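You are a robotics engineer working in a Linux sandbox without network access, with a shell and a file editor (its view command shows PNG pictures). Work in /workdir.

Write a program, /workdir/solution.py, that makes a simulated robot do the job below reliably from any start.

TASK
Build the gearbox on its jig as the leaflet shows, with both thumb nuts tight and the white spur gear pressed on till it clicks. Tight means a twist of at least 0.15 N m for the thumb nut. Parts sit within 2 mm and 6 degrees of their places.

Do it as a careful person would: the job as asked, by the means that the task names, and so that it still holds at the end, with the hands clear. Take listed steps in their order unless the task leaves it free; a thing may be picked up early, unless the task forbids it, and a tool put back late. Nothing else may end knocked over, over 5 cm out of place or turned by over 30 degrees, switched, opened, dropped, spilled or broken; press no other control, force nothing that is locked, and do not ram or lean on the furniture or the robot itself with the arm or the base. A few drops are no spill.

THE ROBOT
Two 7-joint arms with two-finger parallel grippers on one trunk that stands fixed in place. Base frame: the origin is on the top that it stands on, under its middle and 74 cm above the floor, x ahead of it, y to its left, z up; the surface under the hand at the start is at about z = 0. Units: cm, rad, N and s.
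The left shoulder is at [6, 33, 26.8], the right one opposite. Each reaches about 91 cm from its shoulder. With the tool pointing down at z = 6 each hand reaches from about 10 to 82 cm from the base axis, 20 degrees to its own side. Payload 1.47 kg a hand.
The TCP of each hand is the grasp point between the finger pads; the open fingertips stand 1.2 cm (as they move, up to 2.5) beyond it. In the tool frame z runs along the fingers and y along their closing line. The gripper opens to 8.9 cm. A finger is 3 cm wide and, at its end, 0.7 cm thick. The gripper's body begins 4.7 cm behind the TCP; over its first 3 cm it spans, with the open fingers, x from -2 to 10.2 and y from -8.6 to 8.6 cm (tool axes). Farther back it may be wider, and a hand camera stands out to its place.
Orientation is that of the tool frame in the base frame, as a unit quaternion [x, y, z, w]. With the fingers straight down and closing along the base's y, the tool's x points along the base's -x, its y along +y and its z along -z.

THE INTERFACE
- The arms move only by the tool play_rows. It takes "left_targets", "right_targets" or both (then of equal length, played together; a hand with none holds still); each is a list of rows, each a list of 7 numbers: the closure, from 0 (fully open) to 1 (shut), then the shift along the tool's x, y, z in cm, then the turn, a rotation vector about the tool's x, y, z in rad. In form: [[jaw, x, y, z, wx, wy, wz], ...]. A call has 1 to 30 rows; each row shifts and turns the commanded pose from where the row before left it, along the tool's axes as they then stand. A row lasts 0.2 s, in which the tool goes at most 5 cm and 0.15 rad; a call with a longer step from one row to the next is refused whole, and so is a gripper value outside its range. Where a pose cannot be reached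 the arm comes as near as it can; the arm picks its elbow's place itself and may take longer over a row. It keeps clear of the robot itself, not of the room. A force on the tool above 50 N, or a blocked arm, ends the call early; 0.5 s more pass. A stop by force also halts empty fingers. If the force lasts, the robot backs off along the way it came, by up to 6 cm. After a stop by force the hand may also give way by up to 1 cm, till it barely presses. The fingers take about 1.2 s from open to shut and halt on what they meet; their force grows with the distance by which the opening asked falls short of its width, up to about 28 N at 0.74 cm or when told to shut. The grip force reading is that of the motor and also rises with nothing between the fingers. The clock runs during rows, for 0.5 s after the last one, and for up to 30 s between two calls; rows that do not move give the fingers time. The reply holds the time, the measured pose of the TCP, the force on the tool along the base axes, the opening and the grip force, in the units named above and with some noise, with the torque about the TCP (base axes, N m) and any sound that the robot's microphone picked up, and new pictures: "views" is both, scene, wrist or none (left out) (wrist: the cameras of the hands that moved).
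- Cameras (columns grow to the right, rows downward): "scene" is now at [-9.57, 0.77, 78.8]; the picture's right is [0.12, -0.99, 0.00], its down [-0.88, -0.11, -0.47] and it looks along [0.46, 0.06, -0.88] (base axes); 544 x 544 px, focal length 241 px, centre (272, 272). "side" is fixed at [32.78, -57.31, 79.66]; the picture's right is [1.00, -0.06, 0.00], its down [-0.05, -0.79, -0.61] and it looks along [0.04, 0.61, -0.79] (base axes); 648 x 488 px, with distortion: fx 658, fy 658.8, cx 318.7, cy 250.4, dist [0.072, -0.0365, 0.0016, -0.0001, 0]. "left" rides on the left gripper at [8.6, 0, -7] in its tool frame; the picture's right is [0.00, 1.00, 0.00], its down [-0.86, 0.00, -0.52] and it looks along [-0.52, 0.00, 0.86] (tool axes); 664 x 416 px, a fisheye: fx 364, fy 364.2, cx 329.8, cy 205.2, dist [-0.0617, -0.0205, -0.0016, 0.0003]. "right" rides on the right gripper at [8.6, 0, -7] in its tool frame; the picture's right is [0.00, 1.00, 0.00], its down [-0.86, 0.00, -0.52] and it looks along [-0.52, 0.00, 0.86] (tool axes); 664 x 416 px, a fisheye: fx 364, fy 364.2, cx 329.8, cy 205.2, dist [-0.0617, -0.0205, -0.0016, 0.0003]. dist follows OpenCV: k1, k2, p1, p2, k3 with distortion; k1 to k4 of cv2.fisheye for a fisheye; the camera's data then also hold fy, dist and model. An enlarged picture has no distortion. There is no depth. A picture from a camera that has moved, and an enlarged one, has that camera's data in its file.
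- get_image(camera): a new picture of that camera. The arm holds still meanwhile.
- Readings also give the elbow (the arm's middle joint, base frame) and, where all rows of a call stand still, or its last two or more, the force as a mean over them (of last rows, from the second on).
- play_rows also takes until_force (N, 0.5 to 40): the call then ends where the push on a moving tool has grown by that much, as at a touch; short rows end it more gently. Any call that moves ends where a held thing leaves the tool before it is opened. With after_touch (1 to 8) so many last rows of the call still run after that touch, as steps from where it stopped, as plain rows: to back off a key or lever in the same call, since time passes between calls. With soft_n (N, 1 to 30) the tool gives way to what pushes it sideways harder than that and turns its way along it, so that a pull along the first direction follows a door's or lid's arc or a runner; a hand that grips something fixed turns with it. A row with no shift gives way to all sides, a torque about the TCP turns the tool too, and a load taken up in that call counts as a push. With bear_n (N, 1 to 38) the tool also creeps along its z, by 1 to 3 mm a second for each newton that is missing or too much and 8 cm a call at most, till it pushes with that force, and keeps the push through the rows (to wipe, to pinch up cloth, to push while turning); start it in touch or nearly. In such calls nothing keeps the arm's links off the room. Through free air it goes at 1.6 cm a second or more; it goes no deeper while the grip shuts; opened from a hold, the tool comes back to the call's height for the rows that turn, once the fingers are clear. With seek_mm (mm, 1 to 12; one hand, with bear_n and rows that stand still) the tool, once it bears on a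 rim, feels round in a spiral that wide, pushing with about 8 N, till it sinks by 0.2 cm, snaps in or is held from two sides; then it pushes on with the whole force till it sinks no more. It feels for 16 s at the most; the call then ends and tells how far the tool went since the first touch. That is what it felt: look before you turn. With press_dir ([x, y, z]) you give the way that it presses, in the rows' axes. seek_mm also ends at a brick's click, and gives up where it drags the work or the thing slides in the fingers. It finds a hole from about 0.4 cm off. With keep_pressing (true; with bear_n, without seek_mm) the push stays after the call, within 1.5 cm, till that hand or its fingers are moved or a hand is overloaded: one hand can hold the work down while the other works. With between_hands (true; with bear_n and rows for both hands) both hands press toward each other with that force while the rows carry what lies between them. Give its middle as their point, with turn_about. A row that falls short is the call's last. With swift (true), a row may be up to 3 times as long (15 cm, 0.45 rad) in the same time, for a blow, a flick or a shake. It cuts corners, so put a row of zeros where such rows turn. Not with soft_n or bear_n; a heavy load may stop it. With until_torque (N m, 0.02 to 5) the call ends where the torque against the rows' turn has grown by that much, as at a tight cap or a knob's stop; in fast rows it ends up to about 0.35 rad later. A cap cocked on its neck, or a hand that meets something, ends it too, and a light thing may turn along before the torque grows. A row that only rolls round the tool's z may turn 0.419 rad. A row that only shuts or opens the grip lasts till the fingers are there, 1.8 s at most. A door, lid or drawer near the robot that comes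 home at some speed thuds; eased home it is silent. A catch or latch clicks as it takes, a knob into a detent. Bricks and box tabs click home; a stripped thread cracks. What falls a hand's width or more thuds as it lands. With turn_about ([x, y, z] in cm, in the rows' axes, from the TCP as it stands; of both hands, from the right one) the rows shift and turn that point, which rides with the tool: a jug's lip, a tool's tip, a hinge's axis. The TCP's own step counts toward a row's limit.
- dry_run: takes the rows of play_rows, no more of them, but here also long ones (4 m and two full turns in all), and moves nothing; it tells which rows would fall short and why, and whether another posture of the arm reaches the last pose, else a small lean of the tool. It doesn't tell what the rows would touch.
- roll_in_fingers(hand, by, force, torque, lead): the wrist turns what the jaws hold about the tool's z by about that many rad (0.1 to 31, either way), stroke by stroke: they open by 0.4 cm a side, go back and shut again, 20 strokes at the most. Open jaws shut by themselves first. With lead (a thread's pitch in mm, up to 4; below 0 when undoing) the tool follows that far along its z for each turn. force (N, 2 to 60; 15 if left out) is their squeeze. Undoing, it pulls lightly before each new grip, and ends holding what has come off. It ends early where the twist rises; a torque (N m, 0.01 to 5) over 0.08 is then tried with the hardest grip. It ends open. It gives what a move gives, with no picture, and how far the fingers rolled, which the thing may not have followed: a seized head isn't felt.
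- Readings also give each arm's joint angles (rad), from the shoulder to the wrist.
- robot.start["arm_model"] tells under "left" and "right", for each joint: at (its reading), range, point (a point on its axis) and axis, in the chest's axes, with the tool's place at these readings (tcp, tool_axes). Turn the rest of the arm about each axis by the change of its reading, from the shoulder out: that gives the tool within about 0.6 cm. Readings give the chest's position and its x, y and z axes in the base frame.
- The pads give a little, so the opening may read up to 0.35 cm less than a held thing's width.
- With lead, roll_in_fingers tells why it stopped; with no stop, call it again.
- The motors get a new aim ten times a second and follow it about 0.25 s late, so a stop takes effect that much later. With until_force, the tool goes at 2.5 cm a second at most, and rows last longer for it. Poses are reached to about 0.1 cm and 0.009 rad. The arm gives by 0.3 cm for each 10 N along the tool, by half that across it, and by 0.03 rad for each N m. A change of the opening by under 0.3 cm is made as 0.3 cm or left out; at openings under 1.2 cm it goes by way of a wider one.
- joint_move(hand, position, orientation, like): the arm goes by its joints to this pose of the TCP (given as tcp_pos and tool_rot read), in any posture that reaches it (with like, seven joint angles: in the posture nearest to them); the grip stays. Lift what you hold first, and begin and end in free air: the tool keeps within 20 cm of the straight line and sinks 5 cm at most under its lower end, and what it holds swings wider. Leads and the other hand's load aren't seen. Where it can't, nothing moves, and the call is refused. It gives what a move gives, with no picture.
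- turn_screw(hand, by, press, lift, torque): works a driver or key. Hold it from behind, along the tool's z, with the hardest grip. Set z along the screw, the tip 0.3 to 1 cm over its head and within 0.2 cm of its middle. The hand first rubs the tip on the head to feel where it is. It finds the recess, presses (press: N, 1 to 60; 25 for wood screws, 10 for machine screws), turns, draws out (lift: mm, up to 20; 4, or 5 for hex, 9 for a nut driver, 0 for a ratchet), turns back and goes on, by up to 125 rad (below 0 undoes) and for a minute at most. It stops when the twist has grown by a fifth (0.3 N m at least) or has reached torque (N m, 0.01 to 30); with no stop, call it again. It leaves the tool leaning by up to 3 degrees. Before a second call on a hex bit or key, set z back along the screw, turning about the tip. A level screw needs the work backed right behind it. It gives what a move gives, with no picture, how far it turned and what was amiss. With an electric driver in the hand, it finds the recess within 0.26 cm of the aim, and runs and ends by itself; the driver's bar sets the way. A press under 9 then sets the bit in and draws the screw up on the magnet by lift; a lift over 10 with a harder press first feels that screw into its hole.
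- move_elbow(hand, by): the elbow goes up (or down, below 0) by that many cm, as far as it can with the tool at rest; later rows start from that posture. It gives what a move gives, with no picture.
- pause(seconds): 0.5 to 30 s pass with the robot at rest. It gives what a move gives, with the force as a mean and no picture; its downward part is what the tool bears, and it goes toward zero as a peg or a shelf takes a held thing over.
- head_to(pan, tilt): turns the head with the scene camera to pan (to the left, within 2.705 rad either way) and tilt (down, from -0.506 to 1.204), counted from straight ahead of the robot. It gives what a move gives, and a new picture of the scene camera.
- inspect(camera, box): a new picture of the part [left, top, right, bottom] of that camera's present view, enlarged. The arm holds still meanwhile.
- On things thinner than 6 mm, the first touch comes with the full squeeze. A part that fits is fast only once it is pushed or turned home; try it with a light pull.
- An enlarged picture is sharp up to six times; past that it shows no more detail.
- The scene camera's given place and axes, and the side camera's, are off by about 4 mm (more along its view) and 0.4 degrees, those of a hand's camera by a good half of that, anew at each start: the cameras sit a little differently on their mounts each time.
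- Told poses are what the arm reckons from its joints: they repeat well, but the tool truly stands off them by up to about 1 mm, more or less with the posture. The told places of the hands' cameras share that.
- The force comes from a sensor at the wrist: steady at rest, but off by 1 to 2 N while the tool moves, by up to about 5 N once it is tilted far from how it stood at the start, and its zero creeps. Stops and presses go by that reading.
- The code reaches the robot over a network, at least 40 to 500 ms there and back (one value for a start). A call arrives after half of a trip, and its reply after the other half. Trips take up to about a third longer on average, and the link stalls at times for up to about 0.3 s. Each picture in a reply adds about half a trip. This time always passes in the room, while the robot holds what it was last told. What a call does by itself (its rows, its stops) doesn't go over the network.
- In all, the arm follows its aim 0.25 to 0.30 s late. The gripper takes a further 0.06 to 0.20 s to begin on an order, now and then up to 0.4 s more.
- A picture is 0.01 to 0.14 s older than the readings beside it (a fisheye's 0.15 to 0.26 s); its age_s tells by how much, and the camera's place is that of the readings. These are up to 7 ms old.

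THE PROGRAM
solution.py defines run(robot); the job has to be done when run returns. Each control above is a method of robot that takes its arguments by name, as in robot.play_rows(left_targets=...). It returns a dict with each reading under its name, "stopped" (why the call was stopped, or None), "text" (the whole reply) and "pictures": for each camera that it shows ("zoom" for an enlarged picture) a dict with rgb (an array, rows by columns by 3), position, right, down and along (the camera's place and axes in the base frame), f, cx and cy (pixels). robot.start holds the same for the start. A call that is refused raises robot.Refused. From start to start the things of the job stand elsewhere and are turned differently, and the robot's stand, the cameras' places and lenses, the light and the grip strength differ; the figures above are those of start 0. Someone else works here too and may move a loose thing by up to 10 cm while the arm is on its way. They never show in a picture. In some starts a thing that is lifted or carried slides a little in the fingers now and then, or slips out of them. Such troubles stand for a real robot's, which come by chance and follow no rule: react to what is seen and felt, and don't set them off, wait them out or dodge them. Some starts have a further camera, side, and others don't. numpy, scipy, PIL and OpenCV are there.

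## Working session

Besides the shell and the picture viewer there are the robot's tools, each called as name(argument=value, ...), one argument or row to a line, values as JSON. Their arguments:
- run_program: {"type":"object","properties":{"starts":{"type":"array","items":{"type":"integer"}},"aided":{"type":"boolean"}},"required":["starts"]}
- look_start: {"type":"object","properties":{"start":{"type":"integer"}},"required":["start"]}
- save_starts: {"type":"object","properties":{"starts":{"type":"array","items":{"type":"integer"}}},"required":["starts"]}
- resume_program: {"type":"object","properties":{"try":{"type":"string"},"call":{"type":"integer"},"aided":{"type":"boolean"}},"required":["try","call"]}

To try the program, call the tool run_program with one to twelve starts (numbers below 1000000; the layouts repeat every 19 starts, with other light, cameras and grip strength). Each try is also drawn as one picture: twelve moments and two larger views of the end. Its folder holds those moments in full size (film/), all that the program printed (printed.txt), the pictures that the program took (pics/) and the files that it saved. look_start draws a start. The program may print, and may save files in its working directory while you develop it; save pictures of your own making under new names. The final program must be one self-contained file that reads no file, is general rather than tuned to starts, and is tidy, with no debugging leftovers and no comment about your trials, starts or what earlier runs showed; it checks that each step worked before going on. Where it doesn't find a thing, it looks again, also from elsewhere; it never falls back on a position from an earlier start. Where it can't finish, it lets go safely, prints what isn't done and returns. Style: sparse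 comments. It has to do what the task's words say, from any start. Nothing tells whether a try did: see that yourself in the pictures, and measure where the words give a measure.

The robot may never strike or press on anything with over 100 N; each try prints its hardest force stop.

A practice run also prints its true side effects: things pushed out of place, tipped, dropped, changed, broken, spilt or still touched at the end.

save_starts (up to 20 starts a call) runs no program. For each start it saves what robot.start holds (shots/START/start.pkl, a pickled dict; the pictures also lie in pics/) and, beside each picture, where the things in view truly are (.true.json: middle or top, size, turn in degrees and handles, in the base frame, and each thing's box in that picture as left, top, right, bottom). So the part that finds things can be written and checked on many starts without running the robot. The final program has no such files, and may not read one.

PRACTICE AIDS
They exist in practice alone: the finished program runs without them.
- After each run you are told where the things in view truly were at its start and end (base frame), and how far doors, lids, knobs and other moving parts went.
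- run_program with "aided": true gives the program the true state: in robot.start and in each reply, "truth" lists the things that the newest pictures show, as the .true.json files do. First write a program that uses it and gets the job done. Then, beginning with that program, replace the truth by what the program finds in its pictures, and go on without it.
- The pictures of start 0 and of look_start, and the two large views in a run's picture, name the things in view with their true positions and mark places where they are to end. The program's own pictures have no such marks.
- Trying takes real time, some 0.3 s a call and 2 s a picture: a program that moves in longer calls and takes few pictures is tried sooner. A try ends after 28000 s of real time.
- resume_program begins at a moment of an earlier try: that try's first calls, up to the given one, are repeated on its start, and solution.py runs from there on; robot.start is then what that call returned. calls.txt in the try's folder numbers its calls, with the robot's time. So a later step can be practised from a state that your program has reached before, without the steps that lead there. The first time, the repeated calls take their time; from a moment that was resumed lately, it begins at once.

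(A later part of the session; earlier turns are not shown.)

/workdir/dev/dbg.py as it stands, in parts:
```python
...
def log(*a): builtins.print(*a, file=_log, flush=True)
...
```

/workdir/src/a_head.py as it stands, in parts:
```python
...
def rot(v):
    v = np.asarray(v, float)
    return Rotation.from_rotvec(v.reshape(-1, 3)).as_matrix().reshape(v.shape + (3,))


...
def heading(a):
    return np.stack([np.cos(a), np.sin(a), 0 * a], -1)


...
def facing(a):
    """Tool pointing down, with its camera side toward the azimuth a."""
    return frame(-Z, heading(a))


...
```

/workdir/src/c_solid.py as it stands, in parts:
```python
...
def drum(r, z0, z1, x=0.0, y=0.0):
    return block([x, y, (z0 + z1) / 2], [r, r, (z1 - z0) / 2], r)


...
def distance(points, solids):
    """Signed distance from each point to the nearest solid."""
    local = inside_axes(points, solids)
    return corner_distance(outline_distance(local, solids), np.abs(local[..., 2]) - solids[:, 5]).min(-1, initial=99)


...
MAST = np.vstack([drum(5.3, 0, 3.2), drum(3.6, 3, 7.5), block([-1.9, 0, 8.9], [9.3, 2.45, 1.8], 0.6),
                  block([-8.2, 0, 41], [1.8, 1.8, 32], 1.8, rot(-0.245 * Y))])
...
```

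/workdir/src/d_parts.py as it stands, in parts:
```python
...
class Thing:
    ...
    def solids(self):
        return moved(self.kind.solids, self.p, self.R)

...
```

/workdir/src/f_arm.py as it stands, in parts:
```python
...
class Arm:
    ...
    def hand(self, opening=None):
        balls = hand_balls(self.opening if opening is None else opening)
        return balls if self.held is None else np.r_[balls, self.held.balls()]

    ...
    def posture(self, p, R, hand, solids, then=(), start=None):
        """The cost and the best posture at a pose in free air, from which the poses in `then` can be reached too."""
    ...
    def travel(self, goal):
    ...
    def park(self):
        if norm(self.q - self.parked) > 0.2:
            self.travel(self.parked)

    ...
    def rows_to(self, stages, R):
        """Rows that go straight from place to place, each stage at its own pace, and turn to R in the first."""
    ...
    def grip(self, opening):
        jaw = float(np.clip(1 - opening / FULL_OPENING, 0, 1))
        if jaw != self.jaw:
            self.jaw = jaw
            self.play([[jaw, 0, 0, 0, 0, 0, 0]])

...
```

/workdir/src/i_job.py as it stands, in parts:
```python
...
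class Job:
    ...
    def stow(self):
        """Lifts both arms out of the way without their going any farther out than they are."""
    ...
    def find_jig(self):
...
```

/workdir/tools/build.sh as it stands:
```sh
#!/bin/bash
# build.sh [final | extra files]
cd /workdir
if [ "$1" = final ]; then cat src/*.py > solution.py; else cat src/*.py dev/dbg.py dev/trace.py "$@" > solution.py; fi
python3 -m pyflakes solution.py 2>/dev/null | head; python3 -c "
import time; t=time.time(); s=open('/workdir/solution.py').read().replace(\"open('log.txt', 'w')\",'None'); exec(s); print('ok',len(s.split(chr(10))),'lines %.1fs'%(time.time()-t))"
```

```bash
cd /workdir; grep -v "jm \|pic" runs/018_start1/log.txt | sed 's/ \+/ /g' | cut -c1-420
```

```text
 find_jig: jig[24.35 31.2 3.75] t0 s0.84['leafl[41.94 39.52 11. ] t0 s0.68', 'leafl[ 46.39 -33.15 11. ] t0 s0.76'] (9.8s)
limits [[-3.05 -2.02 -3.05 -0.05 -3.05 -1.66 -3.05]
 [ 3.05 2.06 3.05 3.16 3.05 3.11 3.05]] [ 0. 0. -1.] [0. 0. 1.]
alt hand [ 6. 21.31 66.14] [ 5.99 32.99 21.81]
 [10] t24 play_ r [ 17.63 -33.03 66.15] f [-0.1 0.7 0.1] w 3.16 
## right [15.1 30.6 2.8] cam 0 tilt 0.2 [ True] [1.19 0.84 0.25 1.45 0.02 0.87 1.6 ] own hand 46.3 wrist 24.3 other -0.4 | right hand would fall short: row 4, 7, 8, 9, 10, 11, 12 (row 4: the arm would meet the other arm; short by 0.4 cm and 0.0 rad; no clear posture reaches the last pose from here)
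## right [15.1 30.6 2.8] cam 0 tilt 0.4 [ True] [1.12 0.86 0.26 1.44 0.26 0.89 1.38] own hand 46.2 wrist 24.4 other 1.0 | right hand would fall short: row 4, 10, 11, 12 (row 4: the arm would meet the robot's body; short by 0.4 cm and 0.0 rad; no clear posture reaches the last pose from here)
## right [15.1 30.6 2.8] cam 0 tilt 0.6 [ True] [1.1 0.9 0.21 1.4 0.53 0.98 1.17] own hand 46.1 wrist 24.6 other 0.8 | right hand would fall short: row 7, 8, 9, 10 (row 7: the arm would meet the robot's body; short by 0.6 cm and 0.0 rad; no clear posture reaches the last pose from here)
## right [15.1 30.6 2.8] cam 0 tilt 0.8 [ True] [1.06 0.96 0.19 1.33 0.72 1.1 1.02] own hand 45.9 wrist 25.0 other 0.8 | right hand would fall short: row 9, 10, 11 (row 9: the arm would meet the robot's body; short by 0.7 cm and 0.0 rad; no clear posture reaches the last pose from here)
## right [15.1 30.6 2.8] cam 3 tilt 0.2 [ True] [ 1.17 0.84 0.27 1.45 0. 0.87 -1.53] own hand 46.3 wrist 24.3 other -5.4 | right hand would fall short: row 1, 2, 3, 4, 12 (row 1: the arm would meet the other arm; short by 0.4 cm and 0.0 rad; no clear posture reaches the last pose from here)
## right [15.1 30.6 2.8] cam 3 tilt 0.4 [ True] [ 1.11 0.86 0.27 1.44 0.25 0.89 -1.75] own hand 46.2 wrist 24.4 other -3.2 | right hand would fall short: row 3, 4, 9, 10, 11, 12 (row 3: the arm would meet the other arm; short by 1.1 cm and 0.0 rad; no clear posture reaches the last pose from here)
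## right [15.1 30.6 2.8] cam 3 tilt 0.6 [ True] [ 1.01 0.91 0.35 1.41 0.41 0.94 -1.91] own hand 45.9 wrist 24.6 other -0.8 | right hand would fall short: row 7, 8, 9, 10 (row 7: the arm would meet the robot's body; short by 1.0 cm and 0.0 rad; no clear posture reaches the last pose from here)
## right [15.1 30.6 2.8] cam 3 tilt 0.8 [ True] [ 0.96 0.98 0.34 1.35 0.6 1.06 -2.07] own hand 45.7 wrist 24.9 other 0.8 | right hand would fall short: row 9, 10, 11 (row 9: the arm would meet the robot's body; short by 0.7 cm and 0.0 rad; no clear posture reaches the last pose from here)
## right [12.2 25.9 2.8] cam 0 tilt 0.2 [ True] [1.28 0.61 0.16 1.86 0.11 0.55 2.17] own hand 44.0 wrist 21.0 other -0.4 | right hand would fall short: row 4, 12 (row 4: the arm would meet the other arm; short by 1.0 cm and 0.0 rad; no clear posture reaches the last pose from here; it does with the tool turned by [0.017, 0.262, 0.035] rad about the base axes)
## right [12.2 25.9 2.8] cam 0 tilt 0.4 [ True] [1.18 0.59 0.25 1.96 0.46 0.4 1.81] own hand 42.8 wrist 20.0 other 1.0 | every row is in reach
## right [12.2 25.9 2.8] cam 0 tilt 0.6 [ True] [1.06 0.61 0.37 1.99 0.92 0.35 1.34] own hand 41.6 wrist 19.6 other 0.8 | every row is in reach
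## right [12.2 25.9 2.8] cam 0 tilt 0.8 [ True] [0.96 0.64 0.41 1.99 1.33 0.44 0.89] own hand 40.7 wrist 19.5 other 0.8 | right hand would fall short: row 10, 11 (row 10: the arm would meet the robot's body; short by 0.8 cm and 0.0 rad; no clear posture reaches the last pose from here; it does with the tool turned by [-0.052, -0.227, -0.14] rad about the base axes)
## right [12.2 25.9 2.8] cam 3 tilt 0.2 [ True] [ 1.14 0.63 0.31 1.86 -0.04 0.55 -0.87] own hand 43.1 wrist 21.0 other -5.4 | right hand would fall short: row 1, 2, 3, 4 (row 1: the arm would meet the other arm; short by 0.9 cm and 0.0 rad; no clear posture reaches the last pose from here)
## right [12.2 25.9 2.8] cam 3 tilt 0.4 [ True] [ 1.04 0.62 0.39 1.97 0.28 0.37 -1.2 ] own hand 41.9 wrist 19.8 other -3.2 | right hand would fall short: row 3, 4, 10, 11, 12 (row 3: the arm would meet the other arm; short by 1.8 cm and 0.0 rad; no clear posture reaches the last pose from here; it does with the tool turned by [0.052, 0.506, 0.14] rad about the base axes)
## right [12.2 25.9 2.8] cam 3 tilt 0.6 [ True] [ 0.98 0.62 0.45 2. 0.84 0.32 -1.75] own hand 41.1 wrist 19.3 other -0.8 | right hand would fall short: row 3, 8, 9, 10 (row 3: the arm would meet the other arm; short by 0.4 cm and 0.0 rad; no clear posture reaches the last pose from here)
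## right [12.2 25.9 2.8] cam 3 tilt 0.8 [ True] [ 0.87 0.66 0.52 1.99 1.27 0.39 -2.22] own hand 40.1 wrist 19.2 other 0.8 | right hand would fall short: row 10, 11 (row 10: the arm would meet the robot's body; short by 0.8 cm and 0.0 rad; no clear posture reaches the last pose from here)
alt hand [ 6. -44.69 66.14] [ 5.99 -33.01 21.81]
 [50] t68 play_ l [ 6. 21.28 66.11] f [0.3 0.6 1.2] w 3.24 
## left [15.1 30.6 2.8] cam 0 tilt 0.2 [False] [ 0.48 -1.27 -0.9 3.35 -0.89 1.33 0.38] own hand -0.5 wrist -3.6 other 34.0 | left hand would fall short: row 4, 8, 9, 10, 11, 12 (row 4: the arm would meet the robot's body; short by 1.0 cm and 0.0 rad; no clear posture reaches the last pose from here)
## left [15.1 30.6 2.8] cam 0 tilt 0.4 [False] [ 0.85 -0.78 -0.95 3.16 -0.71 1.11 0.46] own hand 1.0 wrist 1.4 other 35.6 | left hand would fall short: row 4, 10, 11, 12 (row 4: the arm would meet the robot's body; short by 0.4 cm and 0.0 rad; no clear posture reaches the last pose from here)
## left [15.1 30.6 2.8] cam 0 tilt 0.6 [ True] [ 0.97 -0.37 -0.84 3.02 -0.33 1.02 0.25] own hand 0.8 wrist 5.7 other 36.0 | left hand would fall short: row 8, 9, 10 (row 8: the arm would meet the robot's body; short by 0.7 cm and 0.0 rad; no clear posture reaches the last pose from here)
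## left [15.1 30.6 2.8] cam 0 tilt 0.8 [ True] [ 0.87 -0.02 -0.62 2.87 -0.01 1.08 0.01] own hand 0.8 wrist 8.0 other 32.1 | left hand would fall short: row 9, 10, 11 (row 9: the arm would meet the robot's body; short by 0.7 cm and 0.0 rad; no clear posture reaches the last pose from here)
## left [15.1 30.6 2.8] cam 3 tilt 0.2 [False] [ 0.37 -1.21 -0.57 3.38 -0.58 1.2 -2.91] own hand -5.4 wrist -4.0 other 33.7 | left hand would fall short: row 1, 2, 3, 4 (row 1: the arm would meet the robot's body; short by 0.6 cm and 0.0 rad; no clear posture reaches the last pose from here)
## left [15.1 30.6 2.8] cam 3 tilt 0.4 [False] [ 0.82 -0.75 -0.89 3.17 -0.67 1.08 -2.71] own hand -3.2 wrist 1.4 other 35.4 | left hand would fall short: row 3, 4, 10, 11, 12 (row 3: the arm would meet the robot's body; short by 1.8 cm and 0.0 rad; no clear posture reaches the last pose from here)
## left [15.1 30.6 2.8] cam 3 tilt 0.6 [ True] [ 1.21 -0.52 -1.17 3.01 -0.54 1.1 -2.72] own hand -0.8 wrist 5.9 other 37.7 | left hand would fall short: row 7, 8, 9, 10 (row 7: the arm would meet the robot's body; short by 1.0 cm and 0.0 rad; no clear posture reaches the last pose from here)
## left [15.1 30.6 2.8] cam 3 tilt 0.8 [ True] [ 1.73 -0.44 -1.64 2.85 -0.45 1.18 -2.74] own hand 0.8 wrist 8.3 other 39.3 | left hand would fall short: row 9, 10, 11 (row 9: the arm would meet the robot's body; short by 0.7 cm and 0.0 rad; no clear posture reaches the last pose from here)
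## left [12.2 25.9 2.8] cam 0 tilt 0.2 [False] [ 0.99 -1.21 -0.66 3.37 -0.67 1.23 0.27] own hand -0.4 wrist -3.9 other 31.1 | left hand would fall short: row 4, 10, 11, 12 (row 4: the arm would meet the robot's body; short by 1.0 cm and 0.0 rad; no clear posture reaches the last pose from here; it does with the tool turned by [0.017, 0.262, 0.035] rad about the base axes)
## left [12.2 25.9 2.8] cam 0 tilt 0.4 [False] [ 1.28 -0.67 -0.68 3.18 -0.51 1.01 0.32] own hand 1.0 wrist 1.1 other 29.4 | every row is in reach
## left [12.2 25.9 2.8] cam 0 tilt 0.6 [ True] [ 1.4 -0.32 -0.65 3.03 -0.24 1. 0.18] own hand 0.9 wrist 5.6 other 28.5 | every row is in reach
## left [12.2 25.9 2.8] cam 0 tilt 0.8 [ True] [ 1.49 -0.02 -0.64 2.87 -0.01 1.08 0.01] own hand 0.8 wrist 8.0 other 25.3 | every row is in reach
## left [12.2 25.9 2.8] cam 3 tilt 0.2 [False] [ 0.96 -1.2 -0.57 3.38 -0.58 1.2 -2.91] own hand -5.4 wrist -4.0 other 31.1 | left hand would fall short: row 1, 2, 3, 4 (row 1: the arm would meet the robot's body; short by 0.6 cm and 0.0 rad; no clear posture reaches the last pose from here)
## left [12.2 25.9 2.8] cam 3 tilt 0.4 [False] [ 1.4 -0.74 -0.88 3.17 -0.66 1.08 -2.71] own hand -3.2 wrist 1.3 other 29.4 | left hand would fall short: row 3, 4, 9, 10, 11, 12 (row 3: the arm would meet the robot's body; short by 1.7 cm and 0.0 rad; no clear posture reaches the last pose from here; it does with the tool turned by [0.052, 0.506, 0.14] rad about the base axes)
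## left [12.2 25.9 2.8] cam 3 tilt 0.6 [ True] [ 1.79 -0.51 -1.16 3.01 -0.53 1.09 -2.73] own hand -0.8 wrist 5.9 other 28.5 | left hand would fall short: row 7, 8, 9, 10 (row 7: the arm would meet the robot's body; short by 1.0 cm and 0.0 rad; no clear posture reaches the last pose from here; it does with the tool turned by [0.035, 0.244, 0.105] rad about the base axes)
## left [12.2 25.9 2.8] cam 3 tilt 0.8 [ True] [ 2.33 -0.42 -1.63 2.85 -0.44 1.18 -2.76] own hand 0.8 wrist 8.3 other 28.8 | left hand would fall short: row 10, 11 (row 10: the arm would meet the robot's body; short by 0.8 cm and 0.0 rad; another posture of the arm reaches the last pose)
real 120
```

```bash
cd /workdir; cat > dev/e11.py <<'E'
import re
def _run(robot):
    job=Job(robot); job.stow(); job.find_jig(); L,arm=job.arms; b=job.bench
    L.parked=np.array([1.57,-0.9,0,1.45,0,2.0,0]); L.park()
    B=np.array([6,33,0])
    for op in (3.2,0.0):
        arm.grip(op); hand=arm.hand()
        for az in (0,-15,-30,-45,-60,-90):
            out=heading(np.radians(np.array(az*1.0)))
            for tilt,cam in ((0.7,0),(0.35,0))[:2 if op else 1]:
                R=rot(tilt*np.cross(Z,out))@facing(np.radians(np.array(az*1.0))+cam); st=B+19*out+15*Z
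                c,q=arm.posture(st,R,hand,b.solids())
                if q is None: log('no staging'); continue
                arm.travel(q); res=[]
                for z in (2.4,3.2,4,5,6.5,8,10):
                    rows=arm.rows_to([(B+14.5*out+z*Z,30),(B+7*out+z*Z,0.3001)],R)
                    t=robot.dry_run(right_targets=rows)['text']
                    m=re.search(r'\(row (\d+): the arm would meet (.*?); short by ([\d.]+)',t)
                    res.append('%.1f%s'%(14.5-0.3*(int(m.group(1))-1)+float(m.group(3)),m.group(2)[4]) if m else t[:40])
                log('## open',op,'az',az,'tilt',tilt,res)
    arm.park()
E
tools/build.sh dev/e11.py; python3 -c "
import cv2; a=cv2.imread('/workdir/shots/1/pics/000_scene.png'); cv2.imwrite('/workdir/view/a.png',cv2.resize(a[200:470,90:400],None,fx=3,fy=3,interpolation=cv2.INTER_CUBIC))"
```

```text
ok 1921 lines 0.6s
!! ok 1921 lines 0.6s
```

run_program(
  starts=[1],
)

```text
start 1: the program ran to its end; ended at 78 s after 137 calls; force stops 0; side effects: none; picture: runs/019_start1/film.png
truly, at the start (base frame, cm): gearbox bearing middle [22.3, 58.3, 1.7], turned -98.0 degrees; gearbox bearing middle [27.0, 57.7, 1.7], turned -98.0 degrees; gearbox bearing middle [31.8, 57.0, 1.7], turned -98.0 degrees; gearbox bearing middle [21.6, 53.5, 1.7], turned -98.0 degrees; gearbox bearing middle [26.4, 52.9, 1.7], turned -98.0 degrees; gearbox bearing middle [31.1, 52.3, 1.7], turned -98.0 degrees; output gear middle [34.9, 36.3, 2.1], turned -29.0 degrees; idler gear middle [12.0, 18.0, 1.8], turned 57.0 degrees; input gear middle [49.2, 11.4, 2.6], turned -5.0 degrees; top plate middle [7.6, 55.7, 0.5], turned -67.0 degrees; thumb nut middle [15.1, 30.6, 0.6], turned 32.0 degrees; thumb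 nut middle [37.7, 12.0, 0.6], turned -33.0 degrees; spur gear middle [32.8, 25.1, 0.8], turned -43.0 degrees; light bar middle [40.5, -10.0, 1.1], turned 0.0 degrees; sand board middle [24.0, -6.1, 1.7], turned 0.0 degrees; clamp nut middle [35.0, -13.0, 0.6], turned -90.0 degrees
truly, at the end (base frame, cm): gearbox bearing middle [22.3, 58.3, 1.7], turned -98.0 degrees; gearbox bearing middle [27.0, 57.7, 1.7], turned -98.0 degrees; gearbox bearing middle [31.8, 57.0, 1.7], turned -98.0 degrees; gearbox bearing middle [21.6, 53.5, 1.7], turned -98.0 degrees; gearbox bearing middle [26.4, 52.9, 1.7], turned -98.0 degrees; gearbox bearing middle [31.1, 52.3, 1.7], turned -98.0 degrees; output gear middle [34.9, 36.3, 2.1], turned -29.0 degrees; idler gear middle [12.0, 18.0, 1.8], turned 57.0 degrees; input gear middle [49.2, 11.4, 2.6], turned -5.0 degrees; top plate middle [7.6, 55.7, 0.5], turned -67.0 degrees; thumb nut middle [15.1, 30.6, 0.6], turned 32.0 degrees; thumb nut middle [37.7, 12.0, 0.6], turned -33.0 degrees; spur gear middle [32.8, 25.1, 0.8], turned -43.0 degrees
```

```bash
cd /workdir; grep "##\|no stag\|Error" runs/019_start1/log.txt | cut -c1-200
```

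```text
no staging
no staging
## open 3.2 az -15 tilt 0.7 ['9.5r', '10.1r', '10.8r', '11.0r', '11.0r', '11.0r', '10.8r']
## open 3.2 az -15 tilt 0.35 ['9.5r', '9.8r', '10.1r', '10.4r', '10.5r', '10.5r', '10.5r']
## open 3.2 az -30 tilt 0.7 ['9.4r', '10.0r', '10.7r', '10.9r', '10.9r', '10.9r', '10.7r']
## open 3.2 az -30 tilt 0.35 ['9.4r', '9.7r', '10.0r', '10.3r', '10.4r', '10.4r', '10.4r']
## open 3.2 az -45 tilt 0.7 ['9.1r', '9.8r', '10.5r', '10.7r', '10.7r', '10.7r', '10.5r']
## open 3.2 az -45 tilt 0.35 ['9.2r', '9.5r', '9.7r', '10.1r', '10.2r', '10.2r', '10.2r']
## open 3.2 az -60 tilt 0.7 ['8.8r', '9.5r', '10.1r', '10.3r', '10.3r', '10.3r', '10.1r']
## open 3.2 az -60 tilt 0.35 ['8.8r', '9.1r', '9.4r', '9.8r', '9.8r', '9.8r', '9.8r']
## open 3.2 az -90 tilt 0.7 ['right hand would fall short: row 1, 2, 3', 'right hand would fall short: row 1, 2, 3', 'right hand would fall short: row 1, 2, 3', 'right hand would fall short: row 1, 2,
## open 3.2 az -90 tilt 0.35 ['right hand would fall short: row 1, 2, 3', 'right hand would fall short: row 1, 2, 3', 'right hand would fall short: row 1, 2, 3', 'right hand would fall short: row 1, 2
no staging
## open 0.0 az -15 tilt 0.7 ['9.6r', '10.3r', '10.9r', '11.1r', '11.1r', '11.1r', '10.9r']
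## open 0.0 az -30 tilt 0.7 ['9.4r', '10.1r', '10.7r', '10.9r', '10.9r', '10.9r', '10.7r']
## open 0.0 az -45 tilt 0.7 ['9.1r', '9.8r', '10.5r', '10.6r', '10.6r', '10.6r', '10.4r']
## open 0.0 az -60 tilt 0.7 ['8.7r', '9.4r', '10.1r', '10.3r', '10.3r', '10.3r', '10.0r']
## open 0.0 az -90 tilt 0.7 ['right hand would fall short: row 1, 2, 3', 'right hand would fall short: row 1, 2, 3', 'right hand would fall short: row 1, 2, 3', 'right hand would fall short: row 1, 2,
```

View /workdir/view/a.png

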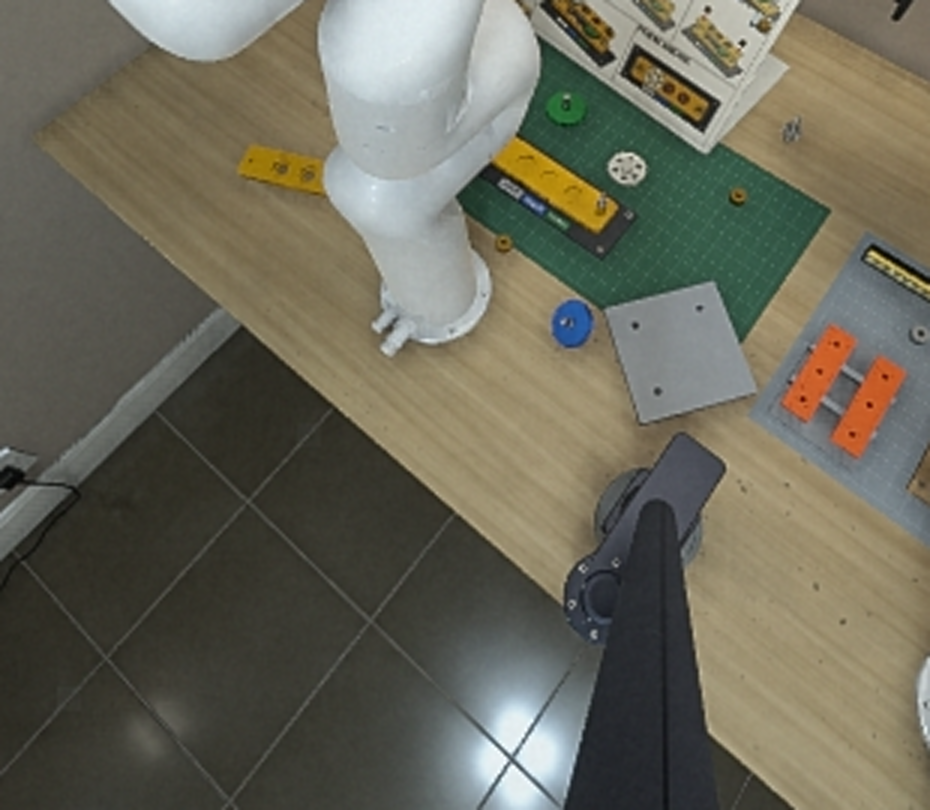

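```bash
cd /workdir; cat > dev/e11.py <<'E'
import re
def _run(robot):
    job=Job(robot); job.stow(); job.find_jig(); L,Rt=job.arms; b=job.bench
    KO=np.vstack([drum(7.0,3.6,16,7.3,y) for y in (-33,33)])
    for arm,B,azs,S in ((L,np.zeros(3),(0,30,60,90),MAST),(Rt,np.zeros(3),(0,-45,-90),MAST),(Rt,np.array([6,-33,0]),(0,45,90,-45,-90),KO),(L,np.array([6,33,0]),(0,45,90),KO)):
        arm.other.park(); arm.grip(3.2); hand=arm.hand()
        for az in azs:
            out=heading(np.radians(np.array(az*1.0)))
            for tilt,cam in ((0.0,0),(0.5,0),(0.0,1.57)) if S is MAST else ((0.7,0),):
                R=rot(tilt*np.cross(Z,out))@facing(np.radians(np.array(az*1.0))+cam); st=B+21*out+15*Z
                c,q=arm.posture(st,R,hand,b.solids())
                if q is None: log('no staging',az,tilt,cam); continue
                try: arm.travel(q)
                except Trouble as e: log('##',e); continue
                res=[]
                for z in (2.7,4.5,7,10,14):
                    rows=arm.rows_to([(B+17*out+z*Z,30),(B+5*out+z*Z,0.5001)],R)
                    t=robot.dry_run(**{arm.side+'_targets':rows})['text']
                    m=re.search(r'\(row (\d+): the arm would meet (.*?); short by ([\d.]+)',t)
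                    if m:
                        r=17-0.5*(int(m.group(1))-1)+float(m.group(3)); P=B+r*out+z*Z
                        g=distance(hand[:,:3]@R.T+P,S)-hand[:,3]; res.append('%.1f%s gap %.1f(r%.1f)'%(r,m.group(2)[4],g.min(),hand[g.argmin(),3]))
                    else: res.append(t[28:90])
                log('##',arm.side[0],B[1],'az',az,'tilt',tilt,'cam',cam,' | '.join(res))
    arm.park()
E
tools/build.sh dev/e11.py
```

```text
ok 1925 lines 0.3s
!! ok 1925 lines 0.3s
```

run_program(
  starts=[0],
)

```text
start 0: the program ran to its end; ended at 127 s after 172 calls; force stops 0; side effects: none; picture: runs/020_start0/film.png
truly, at the start (base frame, cm): gearbox bearing middle [19.7, 23.8, 1.7], turned -77.0 degrees; gearbox bearing middle [24.4, 24.9, 1.7], turned -77.0 degrees; gearbox bearing middle [29.0, 26.0, 1.7], turned -77.0 degrees; gearbox bearing middle [20.8, 19.1, 1.7], turned -77.0 degrees; gearbox bearing middle [25.5, 20.2, 1.7], turned -77.0 degrees; gearbox bearing middle [30.2, 21.3, 1.7], turned -77.0 degrees; output gear middle [20.3, 3.3, 2.1], turned -2.0 degrees; idler gear middle [37.2, -3.7, 2.1], turned 74.0 degrees; input gear middle [37.4, 17.9, 2.6], turned -68.0 degrees; top plate middle [44.8, 1.7, 0.5], turned -106.0 degrees; thumb nut middle [44.9, 17.2, 0.6], turned -42.0 degrees; thumb nut middle [41.0, -20.5, 0.6], turned -2.0 degrees; spur gear middle [39.1, -19.0, 2.0], turned 19.0 degrees; gear block middle [30.8, -17.2, 0.6], turned -104.0 degrees; bearing board middle [24.9, 22.5, 0.8], turned -77.0 degrees; gearbox leaflet middle [62.4, 14.7, 13.3], turned -88.0 degrees
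truly, at the end (base frame, cm): gearbox bearing middle [19.7, 23.8, 1.7], turned -77.0 degrees; gearbox bearing middle [24.4, 24.9, 1.7], turned -77.0 degrees; gearbox bearing middle [29.0, 26.0, 1.7], turned -77.0 degrees; gearbox bearing middle [20.8, 19.1, 1.7], turned -77.0 degrees; gearbox bearing middle [25.5, 20.2, 1.7], turned -77.0 degrees; gearbox bearing middle [30.2, 21.3, 1.7], turned -77.0 degrees; output gear middle [20.3, 3.3, 2.1], turned -2.0 degrees; idler gear middle [37.2, -3.7, 2.1], turned 74.0 degrees; input gear middle [37.4, 17.9, 2.6], turned -68.0 degrees; top plate middle [44.8, 1.7, 0.5], turned -106.0 degrees; thumb nut middle [44.9, 17.2, 0.6], turned -42.0 degrees; thumb nut middle [41.0, -20.5, 0.6], turned -2.0 degrees; spur gear middle [39.1, -19.0, 2.0], turned 19.0 degrees
```

```bash
cd /workdir; grep "##\|no stag\|Error" runs/020_start0/log.txt | cut -c1-230
```

```text
## l 0.0 az 0 tilt 0.0 cam 0 7.3r gap -3.0(r2.9) | 6.8r gap -1.9(r2.9) | 6.7r gap -1.0(r0.7) | 5.4r gap -1.0(r0.6) | 
## l 0.0 az 0 tilt 0.5 cam 0 6.9r gap -0.7(r2.3) | 7.8r gap 0.2(r1.2) | 6.3r gap -1.0(r0.7) | 5.5r gap -1.0(r0.6) | 
## l 0.0 az 0 tilt 0.0 cam 1.57 10.1r gap -3.2(r2.9) | 10.1r gap -2.5(r1.5) | 8.3r gap -3.0(r1.2) | 7.4r gap -2.1(r0.5) | 6.4r gap 0.8(r0.4)
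## l 0.0 az 30 tilt 0.0 cam 0 7.3r gap -2.5(r2.9) | 6.9r gap -1.9(r2.9) | 6.7r gap -1.8(r1.2) | 5.6r gap -2.1(r0.5) | 
## l 0.0 az 30 tilt 0.5 cam 0 6.9r gap -0.4(r0.4) | 7.8r gap 0.2(r1.2) | 6.4r gap -1.6(r0.7) | 5.5r gap -2.2(r0.5) | 
## l 0.0 az 30 tilt 0.0 cam 1.57 10.1r gap -1.8(r2.9) | 10.1r gap -1.4(r2.9) | 8.2r gap -1.6(r1.5) | 7.6r gap -1.1(r0.6) | 6.5r gap 0.8(r0.4)
## l 0.0 az 60 tilt 0.0 cam 0 row 1, 2, 3, 4, 5, 21, 22, 23, 24, 25 (row 1: joint 4, 7 at it | 18.3r gap 7.7(r2.3) | 6.8r gap -0.4(r1.5) | 6.4r gap -0.1(r2.3) | 5.5r gap 0.1(r2.3)
## l 0.0 az 60 tilt 0.5 cam 0 6.9r gap -0.4(r0.4) | 7.7r gap 0.3(r0.4) | 6.4r gap 0.6(r0.5) | 5.5r gap -0.8(r0.4) | 
## l 0.0 az 60 tilt 0.0 cam 1.57 10.1r gap 0.8(r2.9) | 10.0r gap 0.8(r2.0) | 8.4r gap -0.3(r1.5) | 7.9r gap 1.0(r1.2) | 6.9r gap 1.0(r1.5)
no staging 90 0.0 0
no staging 90 0.5 0
## l 0.0 az 90 tilt 0.0 cam 1.57 row 1, 2, 16, 17, 18, 19, 20, 21, 22, 23, 24, 25 (row 1: joint | 10.0r gap 1.0(r1.5) | 8.7r gap 0.8(r1.5) | 8.6r gap 1.3(r2.0) | 7.5r gap 0.7(r1.5)
## r 0.0 az 0 tilt 0.0 cam 0 7.3r gap -3.0(r2.9) | 6.8r gap -1.9(r2.9) | 6.7r gap -1.0(r0.7) | 5.3r gap -1.0(r0.6) | 
## r 0.0 az 0 tilt 0.5 cam 0 6.8r gap -0.7(r2.3) | 7.7r gap 0.2(r1.2) | 6.3r gap -1.0(r0.7) | 5.4r gap -1.0(r0.6) | 
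## r 0.0 az 0 tilt 0.0 cam 1.57 10.0r gap -3.3(r2.9) | 10.0r gap -2.5(r1.5) | 8.2r gap -3.0(r1.2) | 7.4r gap -2.1(r0.5) | 6.4r gap 0.8(r0.4)
## r 0.0 az -45 tilt 0.0 cam 0 7.3r gap -2.2(r2.9) | 7.0r gap -1.8(r2.9) | 6.7r gap -1.6(r1.5) | 6.0r gap -0.9(r0.6) | 
## r 0.0 az -45 tilt 0.5 cam 0 6.8r gap -0.5(r0.4) | 7.7r gap 0.3(r0.4) | 6.3r gap -0.8(r1.2) | 5.4r gap -1.8(r0.4) | 
## r 0.0 az -45 tilt 0.0 cam 1.57 10.1r gap -0.3(r2.9) | 10.0r gap -0.2(r2.9) | 8.3r gap -1.2(r1.5) | 7.7r gap 0.1(r0.7) | 6.5r gap 0.8(r0.4)
no staging -90 0.0 0
no staging -90 0.5 0
## r 0.0 az -90 tilt 0.0 cam 1.57  row 1, 2, 16, 17, 18, 19, 20, 21, 22, 23, 24, 25 (row 1: join | 10.0r gap 1.0(r1.5) | 8.7r gap 0.8(r1.5) | 8.6r gap 1.3(r2.9) | 7.5r gap 0.7(r1.5)
## r -33 az 0 tilt 0.7 cam 0 9.7r gap 0.3(r0.6) | 10.9r gap 0.2(r0.4) | 10.9r gap 0.2(r0.4) | 10.8r gap 0.1(r0.4) | 9.9r gap -0.7(r0.4)
## r -33 az 45 tilt 0.7 cam 0 9.3r gap 0.2(r0.6) | 10.7r gap 0.2(r0.4) | 10.7r gap 0.2(r0.4) | 10.6r gap 0.1(r0.4) | 9.4r gap -1.1(r0.4)
## r -33 az 90 tilt 0.7 cam 0 20.1r gap 10.6(r0.4) | 18.1r gap 8.5(r0.4) | 9.6r gap 0.0(r0.4) | 9.6r gap 0.0(r0.4) | 9.0r gap -0.6(r0.4)
## r -33 az -45 tilt 0.7 cam 0 9.3r gap 0.2(r0.6) | 10.6r gap 0.1(r0.4) | 10.6r gap 0.1(r0.4) | 10.5r gap 0.0(r0.4) | 9.9r gap -0.6(r0.4)
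## r -33 az -90 tilt 0.7 cam 0 8.1r gap 0.0(r0.6) | 9.4r gap -0.2(r0.4) | 9.4r gap -0.2(r0.4) | 9.3r gap -0.3(r0.4) | 9.0r gap -0.6(r0.4)
## l 33 az 0 tilt 0.7 cam 0 9.7r gap 0.3(r0.6) | 11.0r gap 0.3(r0.4) | 11.0r gap 0.3(r0.4) | 10.8r gap 0.1(r0.4) | 9.9r gap -0.7(r0.4)
no staging 45 0.7 0
no staging 90 0.7 0
```

```bash
cd /workdir; for r in 017_start0 017_start1 017_start12 016_start0; do awk '/MOUNT/{m=$0} /pic /{p=$1} /check_hold/{if (m~/input gear/) print FILENAME, p, $0}' runs/$r/log.txt | sed 's/ \+/ /g; s/runs.//; s/.log.txt//' | cut -c1-150; done; cat tools/fits.py
```

```text
017_start0 [166] check_hold: in tool [-0.07 -0.02 5.96] axis [-0.01 0. -1. ] s0.57 TRUE d[ 0.05 0.11 -0.17] t0 (2.0s)
017_start0 [169] check_hold: in tool [-0.18 -0. 5.94] axis [ 0.02 0. -1. ] s0.56 TRUE d[ 0.03 0.12 -0.16] t1 (1.9s)
017_start0 [174] check_hold: in tool [-0.17 -0. 5.94] axis [ 0.01 -0. -1. ] s0.56 TRUE d[ 0.09 0.16 -0.14] t1 (2.4s)
017_start0 [179] check_hold: in tool [-0.12 0. 6.05] axis [-0.03 -0. -1. ] s0.56 TRUE d[-0. 0.26 -0.23] t1 (1.8s)
017_start0 [184] check_hold: in tool [-0.17 -0.01 5.94] axis [ 0.01 -0. -1. ] s0.57 TRUE d[ 0.1 0.2 -0.13] t1 (2.1s)
017_start0 [189] check_hold: in tool [-0.15 -0.02 5.9 ] axis [ 0.02 0. -1. ] s0.55 TRUE d[ 0.09 0.06 -0.09] t1 (1.9s)
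017_start0 [194] check_hold: in tool [-0.19 -0.01 5.94] axis [ 0.02 -0. -1. ] s0.56 TRUE d[ 0.04 0.12 -0.08] t1 (2.2s)
017_start0 [199] check_hold: in tool [-0.14 0.01 6.05] axis [-0.02 -0.01 -1. ] s0.56 TRUE d[ 0.06 0.15 -0.19] t1 (1.8s)
017_start1 [203] check_hold: in tool [-0.09 0.04 5.73] axis [ 0.02 -0.01 -1. ] s0.45 TRUE d[ 0.03 -0.08 -0.09] t0 (1.8s)
017_start1 [207] check_hold: in tool [-0.14 -0.03 6.04] axis [-0.04 0.01 -1. ] s0.49 TRUE d[ 0.09 -0.31 -0.37] t1 (1.8s)
017_start1 [243] check_hold: in tool [-0.14 0.01 5.95] axis [-0. -0. -1.] s0.44 TRUE d[-0.11 -0.08 -0.21] t1 (1.8s)
017_start1 [246] check_hold: in tool [-0.21 0. 6.05] axis [-0.01 -0. -1. ] s0.49 TRUE d[-0.21 -0.01 -0.32] t1 (1.9s)
017_start12 [156] check_hold: in tool [-0.09 0.02 5.98] axis [-0.03 -0.01 -1. ] s0.57 TRUE d[-0.07 -0.11 -0.25] t0 (3.3s)
017_start12 [159] check_hold: in tool [-0.12 -0.01 6.01] axis [-0.03 0.01 -1. ] s0.41 TRUE d[-0.14 -0.13 -0.23] t1 (1.9s)
# fits.py run n[,n..] crop : draws the saved fits on their pictures
import sys; A=sys.argv[1:]; exec(open('/workdir/tools/off.py').read())
K={k.name:k for k in (JIG,PLATE,BEARING,NUT,OUTPUT,IDLER,INPUT,SPUR)}
ims=[];labs=[]; size=int(os.environ.get('S',420)); crop=float(os.environ.get('C',1.3))
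for a in A:
  run,ns=a.split(':')
  for n in map(int,ns.split(',')):
    d=getpic('/workdir/runs/%s/p%04d.pkl'%(run,n)); v=View(d['pic']); F=sorted(glob.glob('/workdir/runs/%s/f%04d_*.pkl'%(run,n)))
    if F:
        *T,(v.eye,v.axes,v.blockers)=pickle.load(open(F[-1],'rb')); T=[Thing(K[t[0]],*t[1:]) for t in T]
        ims.append(draw(v,T,crop=T[0].kind.size*crop,size=size))
    else: im=bgr(d); k=size/max(im.shape); ims.append(cv2.resize(im,None,fx=k,fy=k,interpolation=cv2.INTER_AREA))
    labs.append(label(d))
cv2.imwrite('/workdir/view/a.png',mont(ims,min(len(ims),int(os.environ.get('N',3))),labs))
```

```bash
cd /workdir; S=500 C=1.1 python3 tools/fits.py 017_start0:179 017_start1:207 017_start12:159
```

```text
(no output)
```

View /workdir/view/a.png

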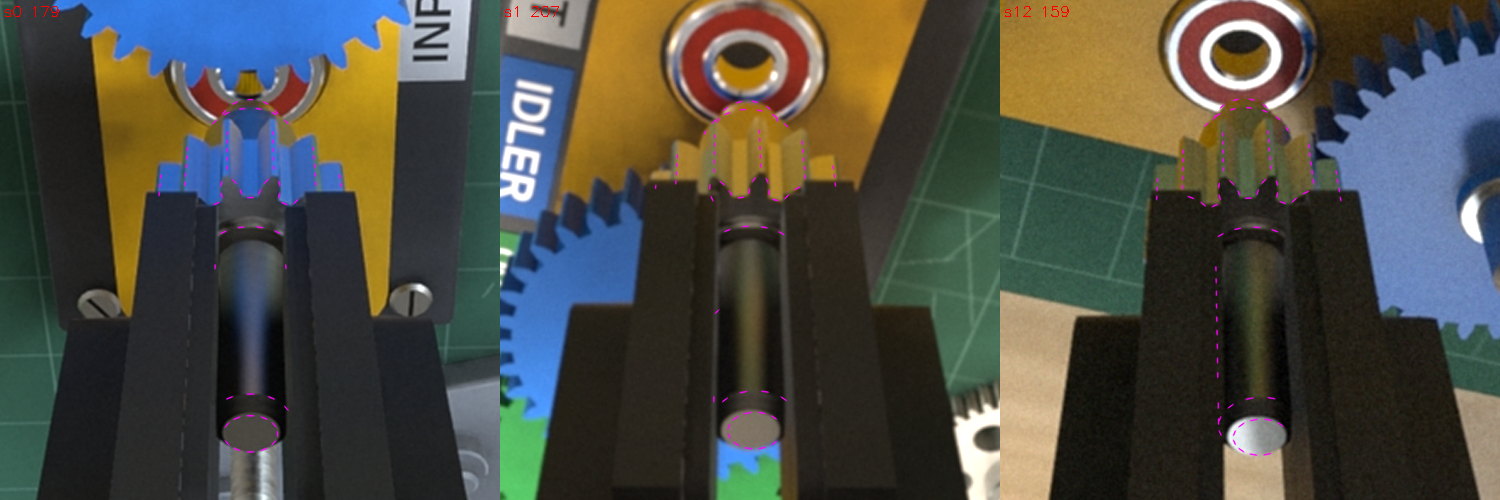

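```bash
cd /workdir; awk '/MOUNT input gear/{f=1} f' runs/017_start0/log.txt | sed 's/ \+/ /g' | grep -v "assembly\|pic \|plan_grasp" | sed -n 8,52p | cut -c1-200; grep '!!' runs/017_start0/log.txt
```

```text
> close [37.47 17.86 5.81]
 [162] t364 play_ l [37.47 17.87 5.71] f [ 0.1 -0.2 0.2] w 2.15 {'until_force': 4.5}
 [163] t365 play_ l [37.46 17.87 5.81] f [ 0.1 -0.2 0. ] w 0.76 
 [164] t368 play_ l [37.43 17.89 8.75] f [ 0. -0.1 -0.4] w 0.76 {'until_force': 12}
 [165] t369 play_ l [37.47 17.81 12.79] f [ 0. -0.2 -0.5] w 0.76 
> insert input gear
 check_hold: in tool [-0.07 -0.02 5.96] axis [-0.01 0. -1. ] s0.57 TRUE d[ 0.05 0.11 -0.17] t0 (2.0s)
 [167] t371 jm l [29.54 9.47 15.36] [ 0.63 -0.36 0.16 2.62 0.06 0.89 -0.85]
 [168] t374 play_ l [29.53 9.44 10.57] f [ 0. -0.1 -0.2] w 0.76 {'until_force': 5}
 check_hold: in tool [-0.18 -0. 5.94] axis [ 0.02 0. -1. ] s0.56 TRUE d[ 0.03 0.12 -0.16] t1 (1.9s)
 line_up: goal [29.53 9.5 8.44] (1.9s)
 [170] t375 play_ l [29.5 9.49 9.92] f [ 0.2 -0.4 -0.2] w 0.76 {'until_force': 5}
 [171] t378 play_ l [29.52 9.47 9.05] f [0.4 1. 1.2] w 0.76 {'until_force': 3.5} stopped in row 11 (left hand): force's line, as far along as t
 [172] t382 play_ l [29.56 9.78 8.69] f [-0.2 2.2 1.9] w 0.76 {'bear_n': 4, 'soft_n': 2, 'press_dir': [-0.01587413711719042, -0.00027223542944803704, 0.9998739608863995], 'turn_about': [-0.13525636673
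 [173] t384 play_ l [29.48 9.49 10.5 ] f [ 0.2 -0.1 -0.3] w 0.76 
 check_hold: in tool [-0.17 -0. 5.94] axis [ 0.01 -0. -1. ] s0.56 TRUE d[ 0.09 0.16 -0.14] t1 (2.4s)
 line_up: goal [29.51 9.52 8.44] (2.4s)
 [175] t386 play_ l [29.45 9.45 9.8 ] f [ 0.2 -0.3 -0.4] w 0.76 {'until_force': 5}
 [176] t389 play_ l [29.47 9.46 9. ] f [0.1 1.2 1. ] w 0.76 {'until_force': 3.5} stopped in row 12 (left hand): force's line, as far along as t
 [177] t393 play_ l [29.43 9.71 8.74] f [0.2 1.4 2.7] w 0.76 {'bear_n': 4, 'soft_n': 2, 'press_dir': [-0.01290238081264361, 0.0030474106692637173, 0.9999121170670843], 'turn_about': [-0.13211919019449
 [178] t395 play_ l [29.48 9.54 10.43] f [ 0.3 -0.2 -0.5] w 0.76 
 check_hold: in tool [-0.12 0. 6.05] axis [-0.03 -0. -1. ] s0.56 TRUE d[-0. 0.26 -0.23] t1 (1.8s)
 line_up: goal [29.63 9.33 8.55] (1.9s)
 [180] t397 play_ l [29.62 9.27 9.96] f [ 0.1 -0.1 -0.1] w 0.76 {'until_force': 5}
 [181] t400 play_ l [29.67 9.38 9.02] f [0.2 0.5 0.9] w 0.76 {'until_force': 3.5} stopped in row 11 (left hand): force's line, as far along as t
 [182] t404 play_ l [29.62 9.59 8.81] f [-0.4 1.8 3.1] w 0.76 {'bear_n': 4, 'soft_n': 2, 'press_dir': [0.026185716057824163, 0.0037422060727319685, 0.9996500908659235], 'turn_about': [-0.1862075072568
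 [183] t406 play_ l [29.67 9.28 10.51] f [ 0.2 0. -0.4] w 0.76 
 check_hold: in tool [-0.17 -0.01 5.94] axis [ 0.01 -0. -1. ] s0.57 TRUE d[ 0.1 0.2 -0.13] t1 (2.1s)
 line_up: goal [29.41 9.52 8.45] (2.2s)
 [185] t407 play_ l [29.47 9.53 9.81] f [ 0.3 -0.3 -0.2] w 0.76 {'until_force': 5}
 [186] t410 play_ l [29.46 9.51 8.98] f [0.1 0.6 0.8] w 0.76 {'until_force': 3.5} stopped in row 11 (left hand): force's line, as far along as t
 [187] t414 play_ l [29.47 9.77 8.69] f [0.2 2.3 3.9] w 0.76 {'bear_n': 4, 'soft_n': 2, 'press_dir': [-0.014885793458719493, -1.787560628461053e-05, 0.9998892002784942], 'turn_about': [-0.135313075349
 [188] t416 play_ l [29.39 9.4 10.41] f [ 0.2 -0.1 -0.5] w 0.76 
 check_hold: in tool [-0.15 -0.02 5.9 ] axis [ 0.02 0. -1. ] s0.55 TRUE d[ 0.09 0.06 -0.09] t1 (1.9s)
 line_up: goal [29.51 9.68 8.4 ] (1.9s)
 [190] t418 play_ l [29.49 9.51 9.73] f [ 0.2 0. -0.3] w 0.76 {'until_force': 5}
 [191] t421 play_ l [29.48 9.63 8.92] f [ 0.3 0. -0.1] w 0.76 {'until_force': 3.5} stopped in row 12 (left hand): force's line, as far along as t
 [192] t425 play_ l [29.54 9.8 8.63] f [0.1 1.5 3.1] w 0.76 {'bear_n': 4, 'soft_n': 2, 'press_dir': [-0.018531515022523776, -0.0009731374475301867, 0.9998278031513612], 'turn_about': [-0.1029407093908
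 [193] t427 play_ l [29.44 9.63 10.36] f [ 0.1 -0.1 -0.7] w 0.76 
 check_hold: in tool [-0.19 -0.01 5.94] axis [ 0.02 -0. -1. ] s0.56 TRUE d[ 0.04 0.12 -0.08] t1 (2.2s)
 line_up: goal [29.51 9.41 8.44] (2.3s)
 [195] t428 play_ l [29.47 9.4 9.78] f [ 0.1 -0.1 -0.4] w 0.76 {'until_force': 5}
 [196] t431 play_ l [29.48 9.41 9.08] f [0.3 0.4 0.5] w 0.76 {'until_force': 3.5} stopped in row 10 (left hand): force's line, as far along as t
 [197] t435 play_ l [29.41 9.71 8.79] f [0.4 2.3 2.6] w 0.76 {'bear_n': 4, 'soft_n': 2, 'press_dir': [-0.018446184164907054, 0.00033916197522025165, 0.9998297971449491], 'turn_about': [-0.141993232824
 [198] t437 play_ l [29.55 9.33 10.46] f [ 0.1 0. -0.7] w 0.76 
!! idler gear: the idler gear is no longer there
!! idler gear: the idler gear is not where it was
!! upper input bearing: the left arm refuses a posture
!! Stopped: the left arm refuses a posture. Not done: upper input bearing, right thumb nut, left thumb nut, spur gear.
```

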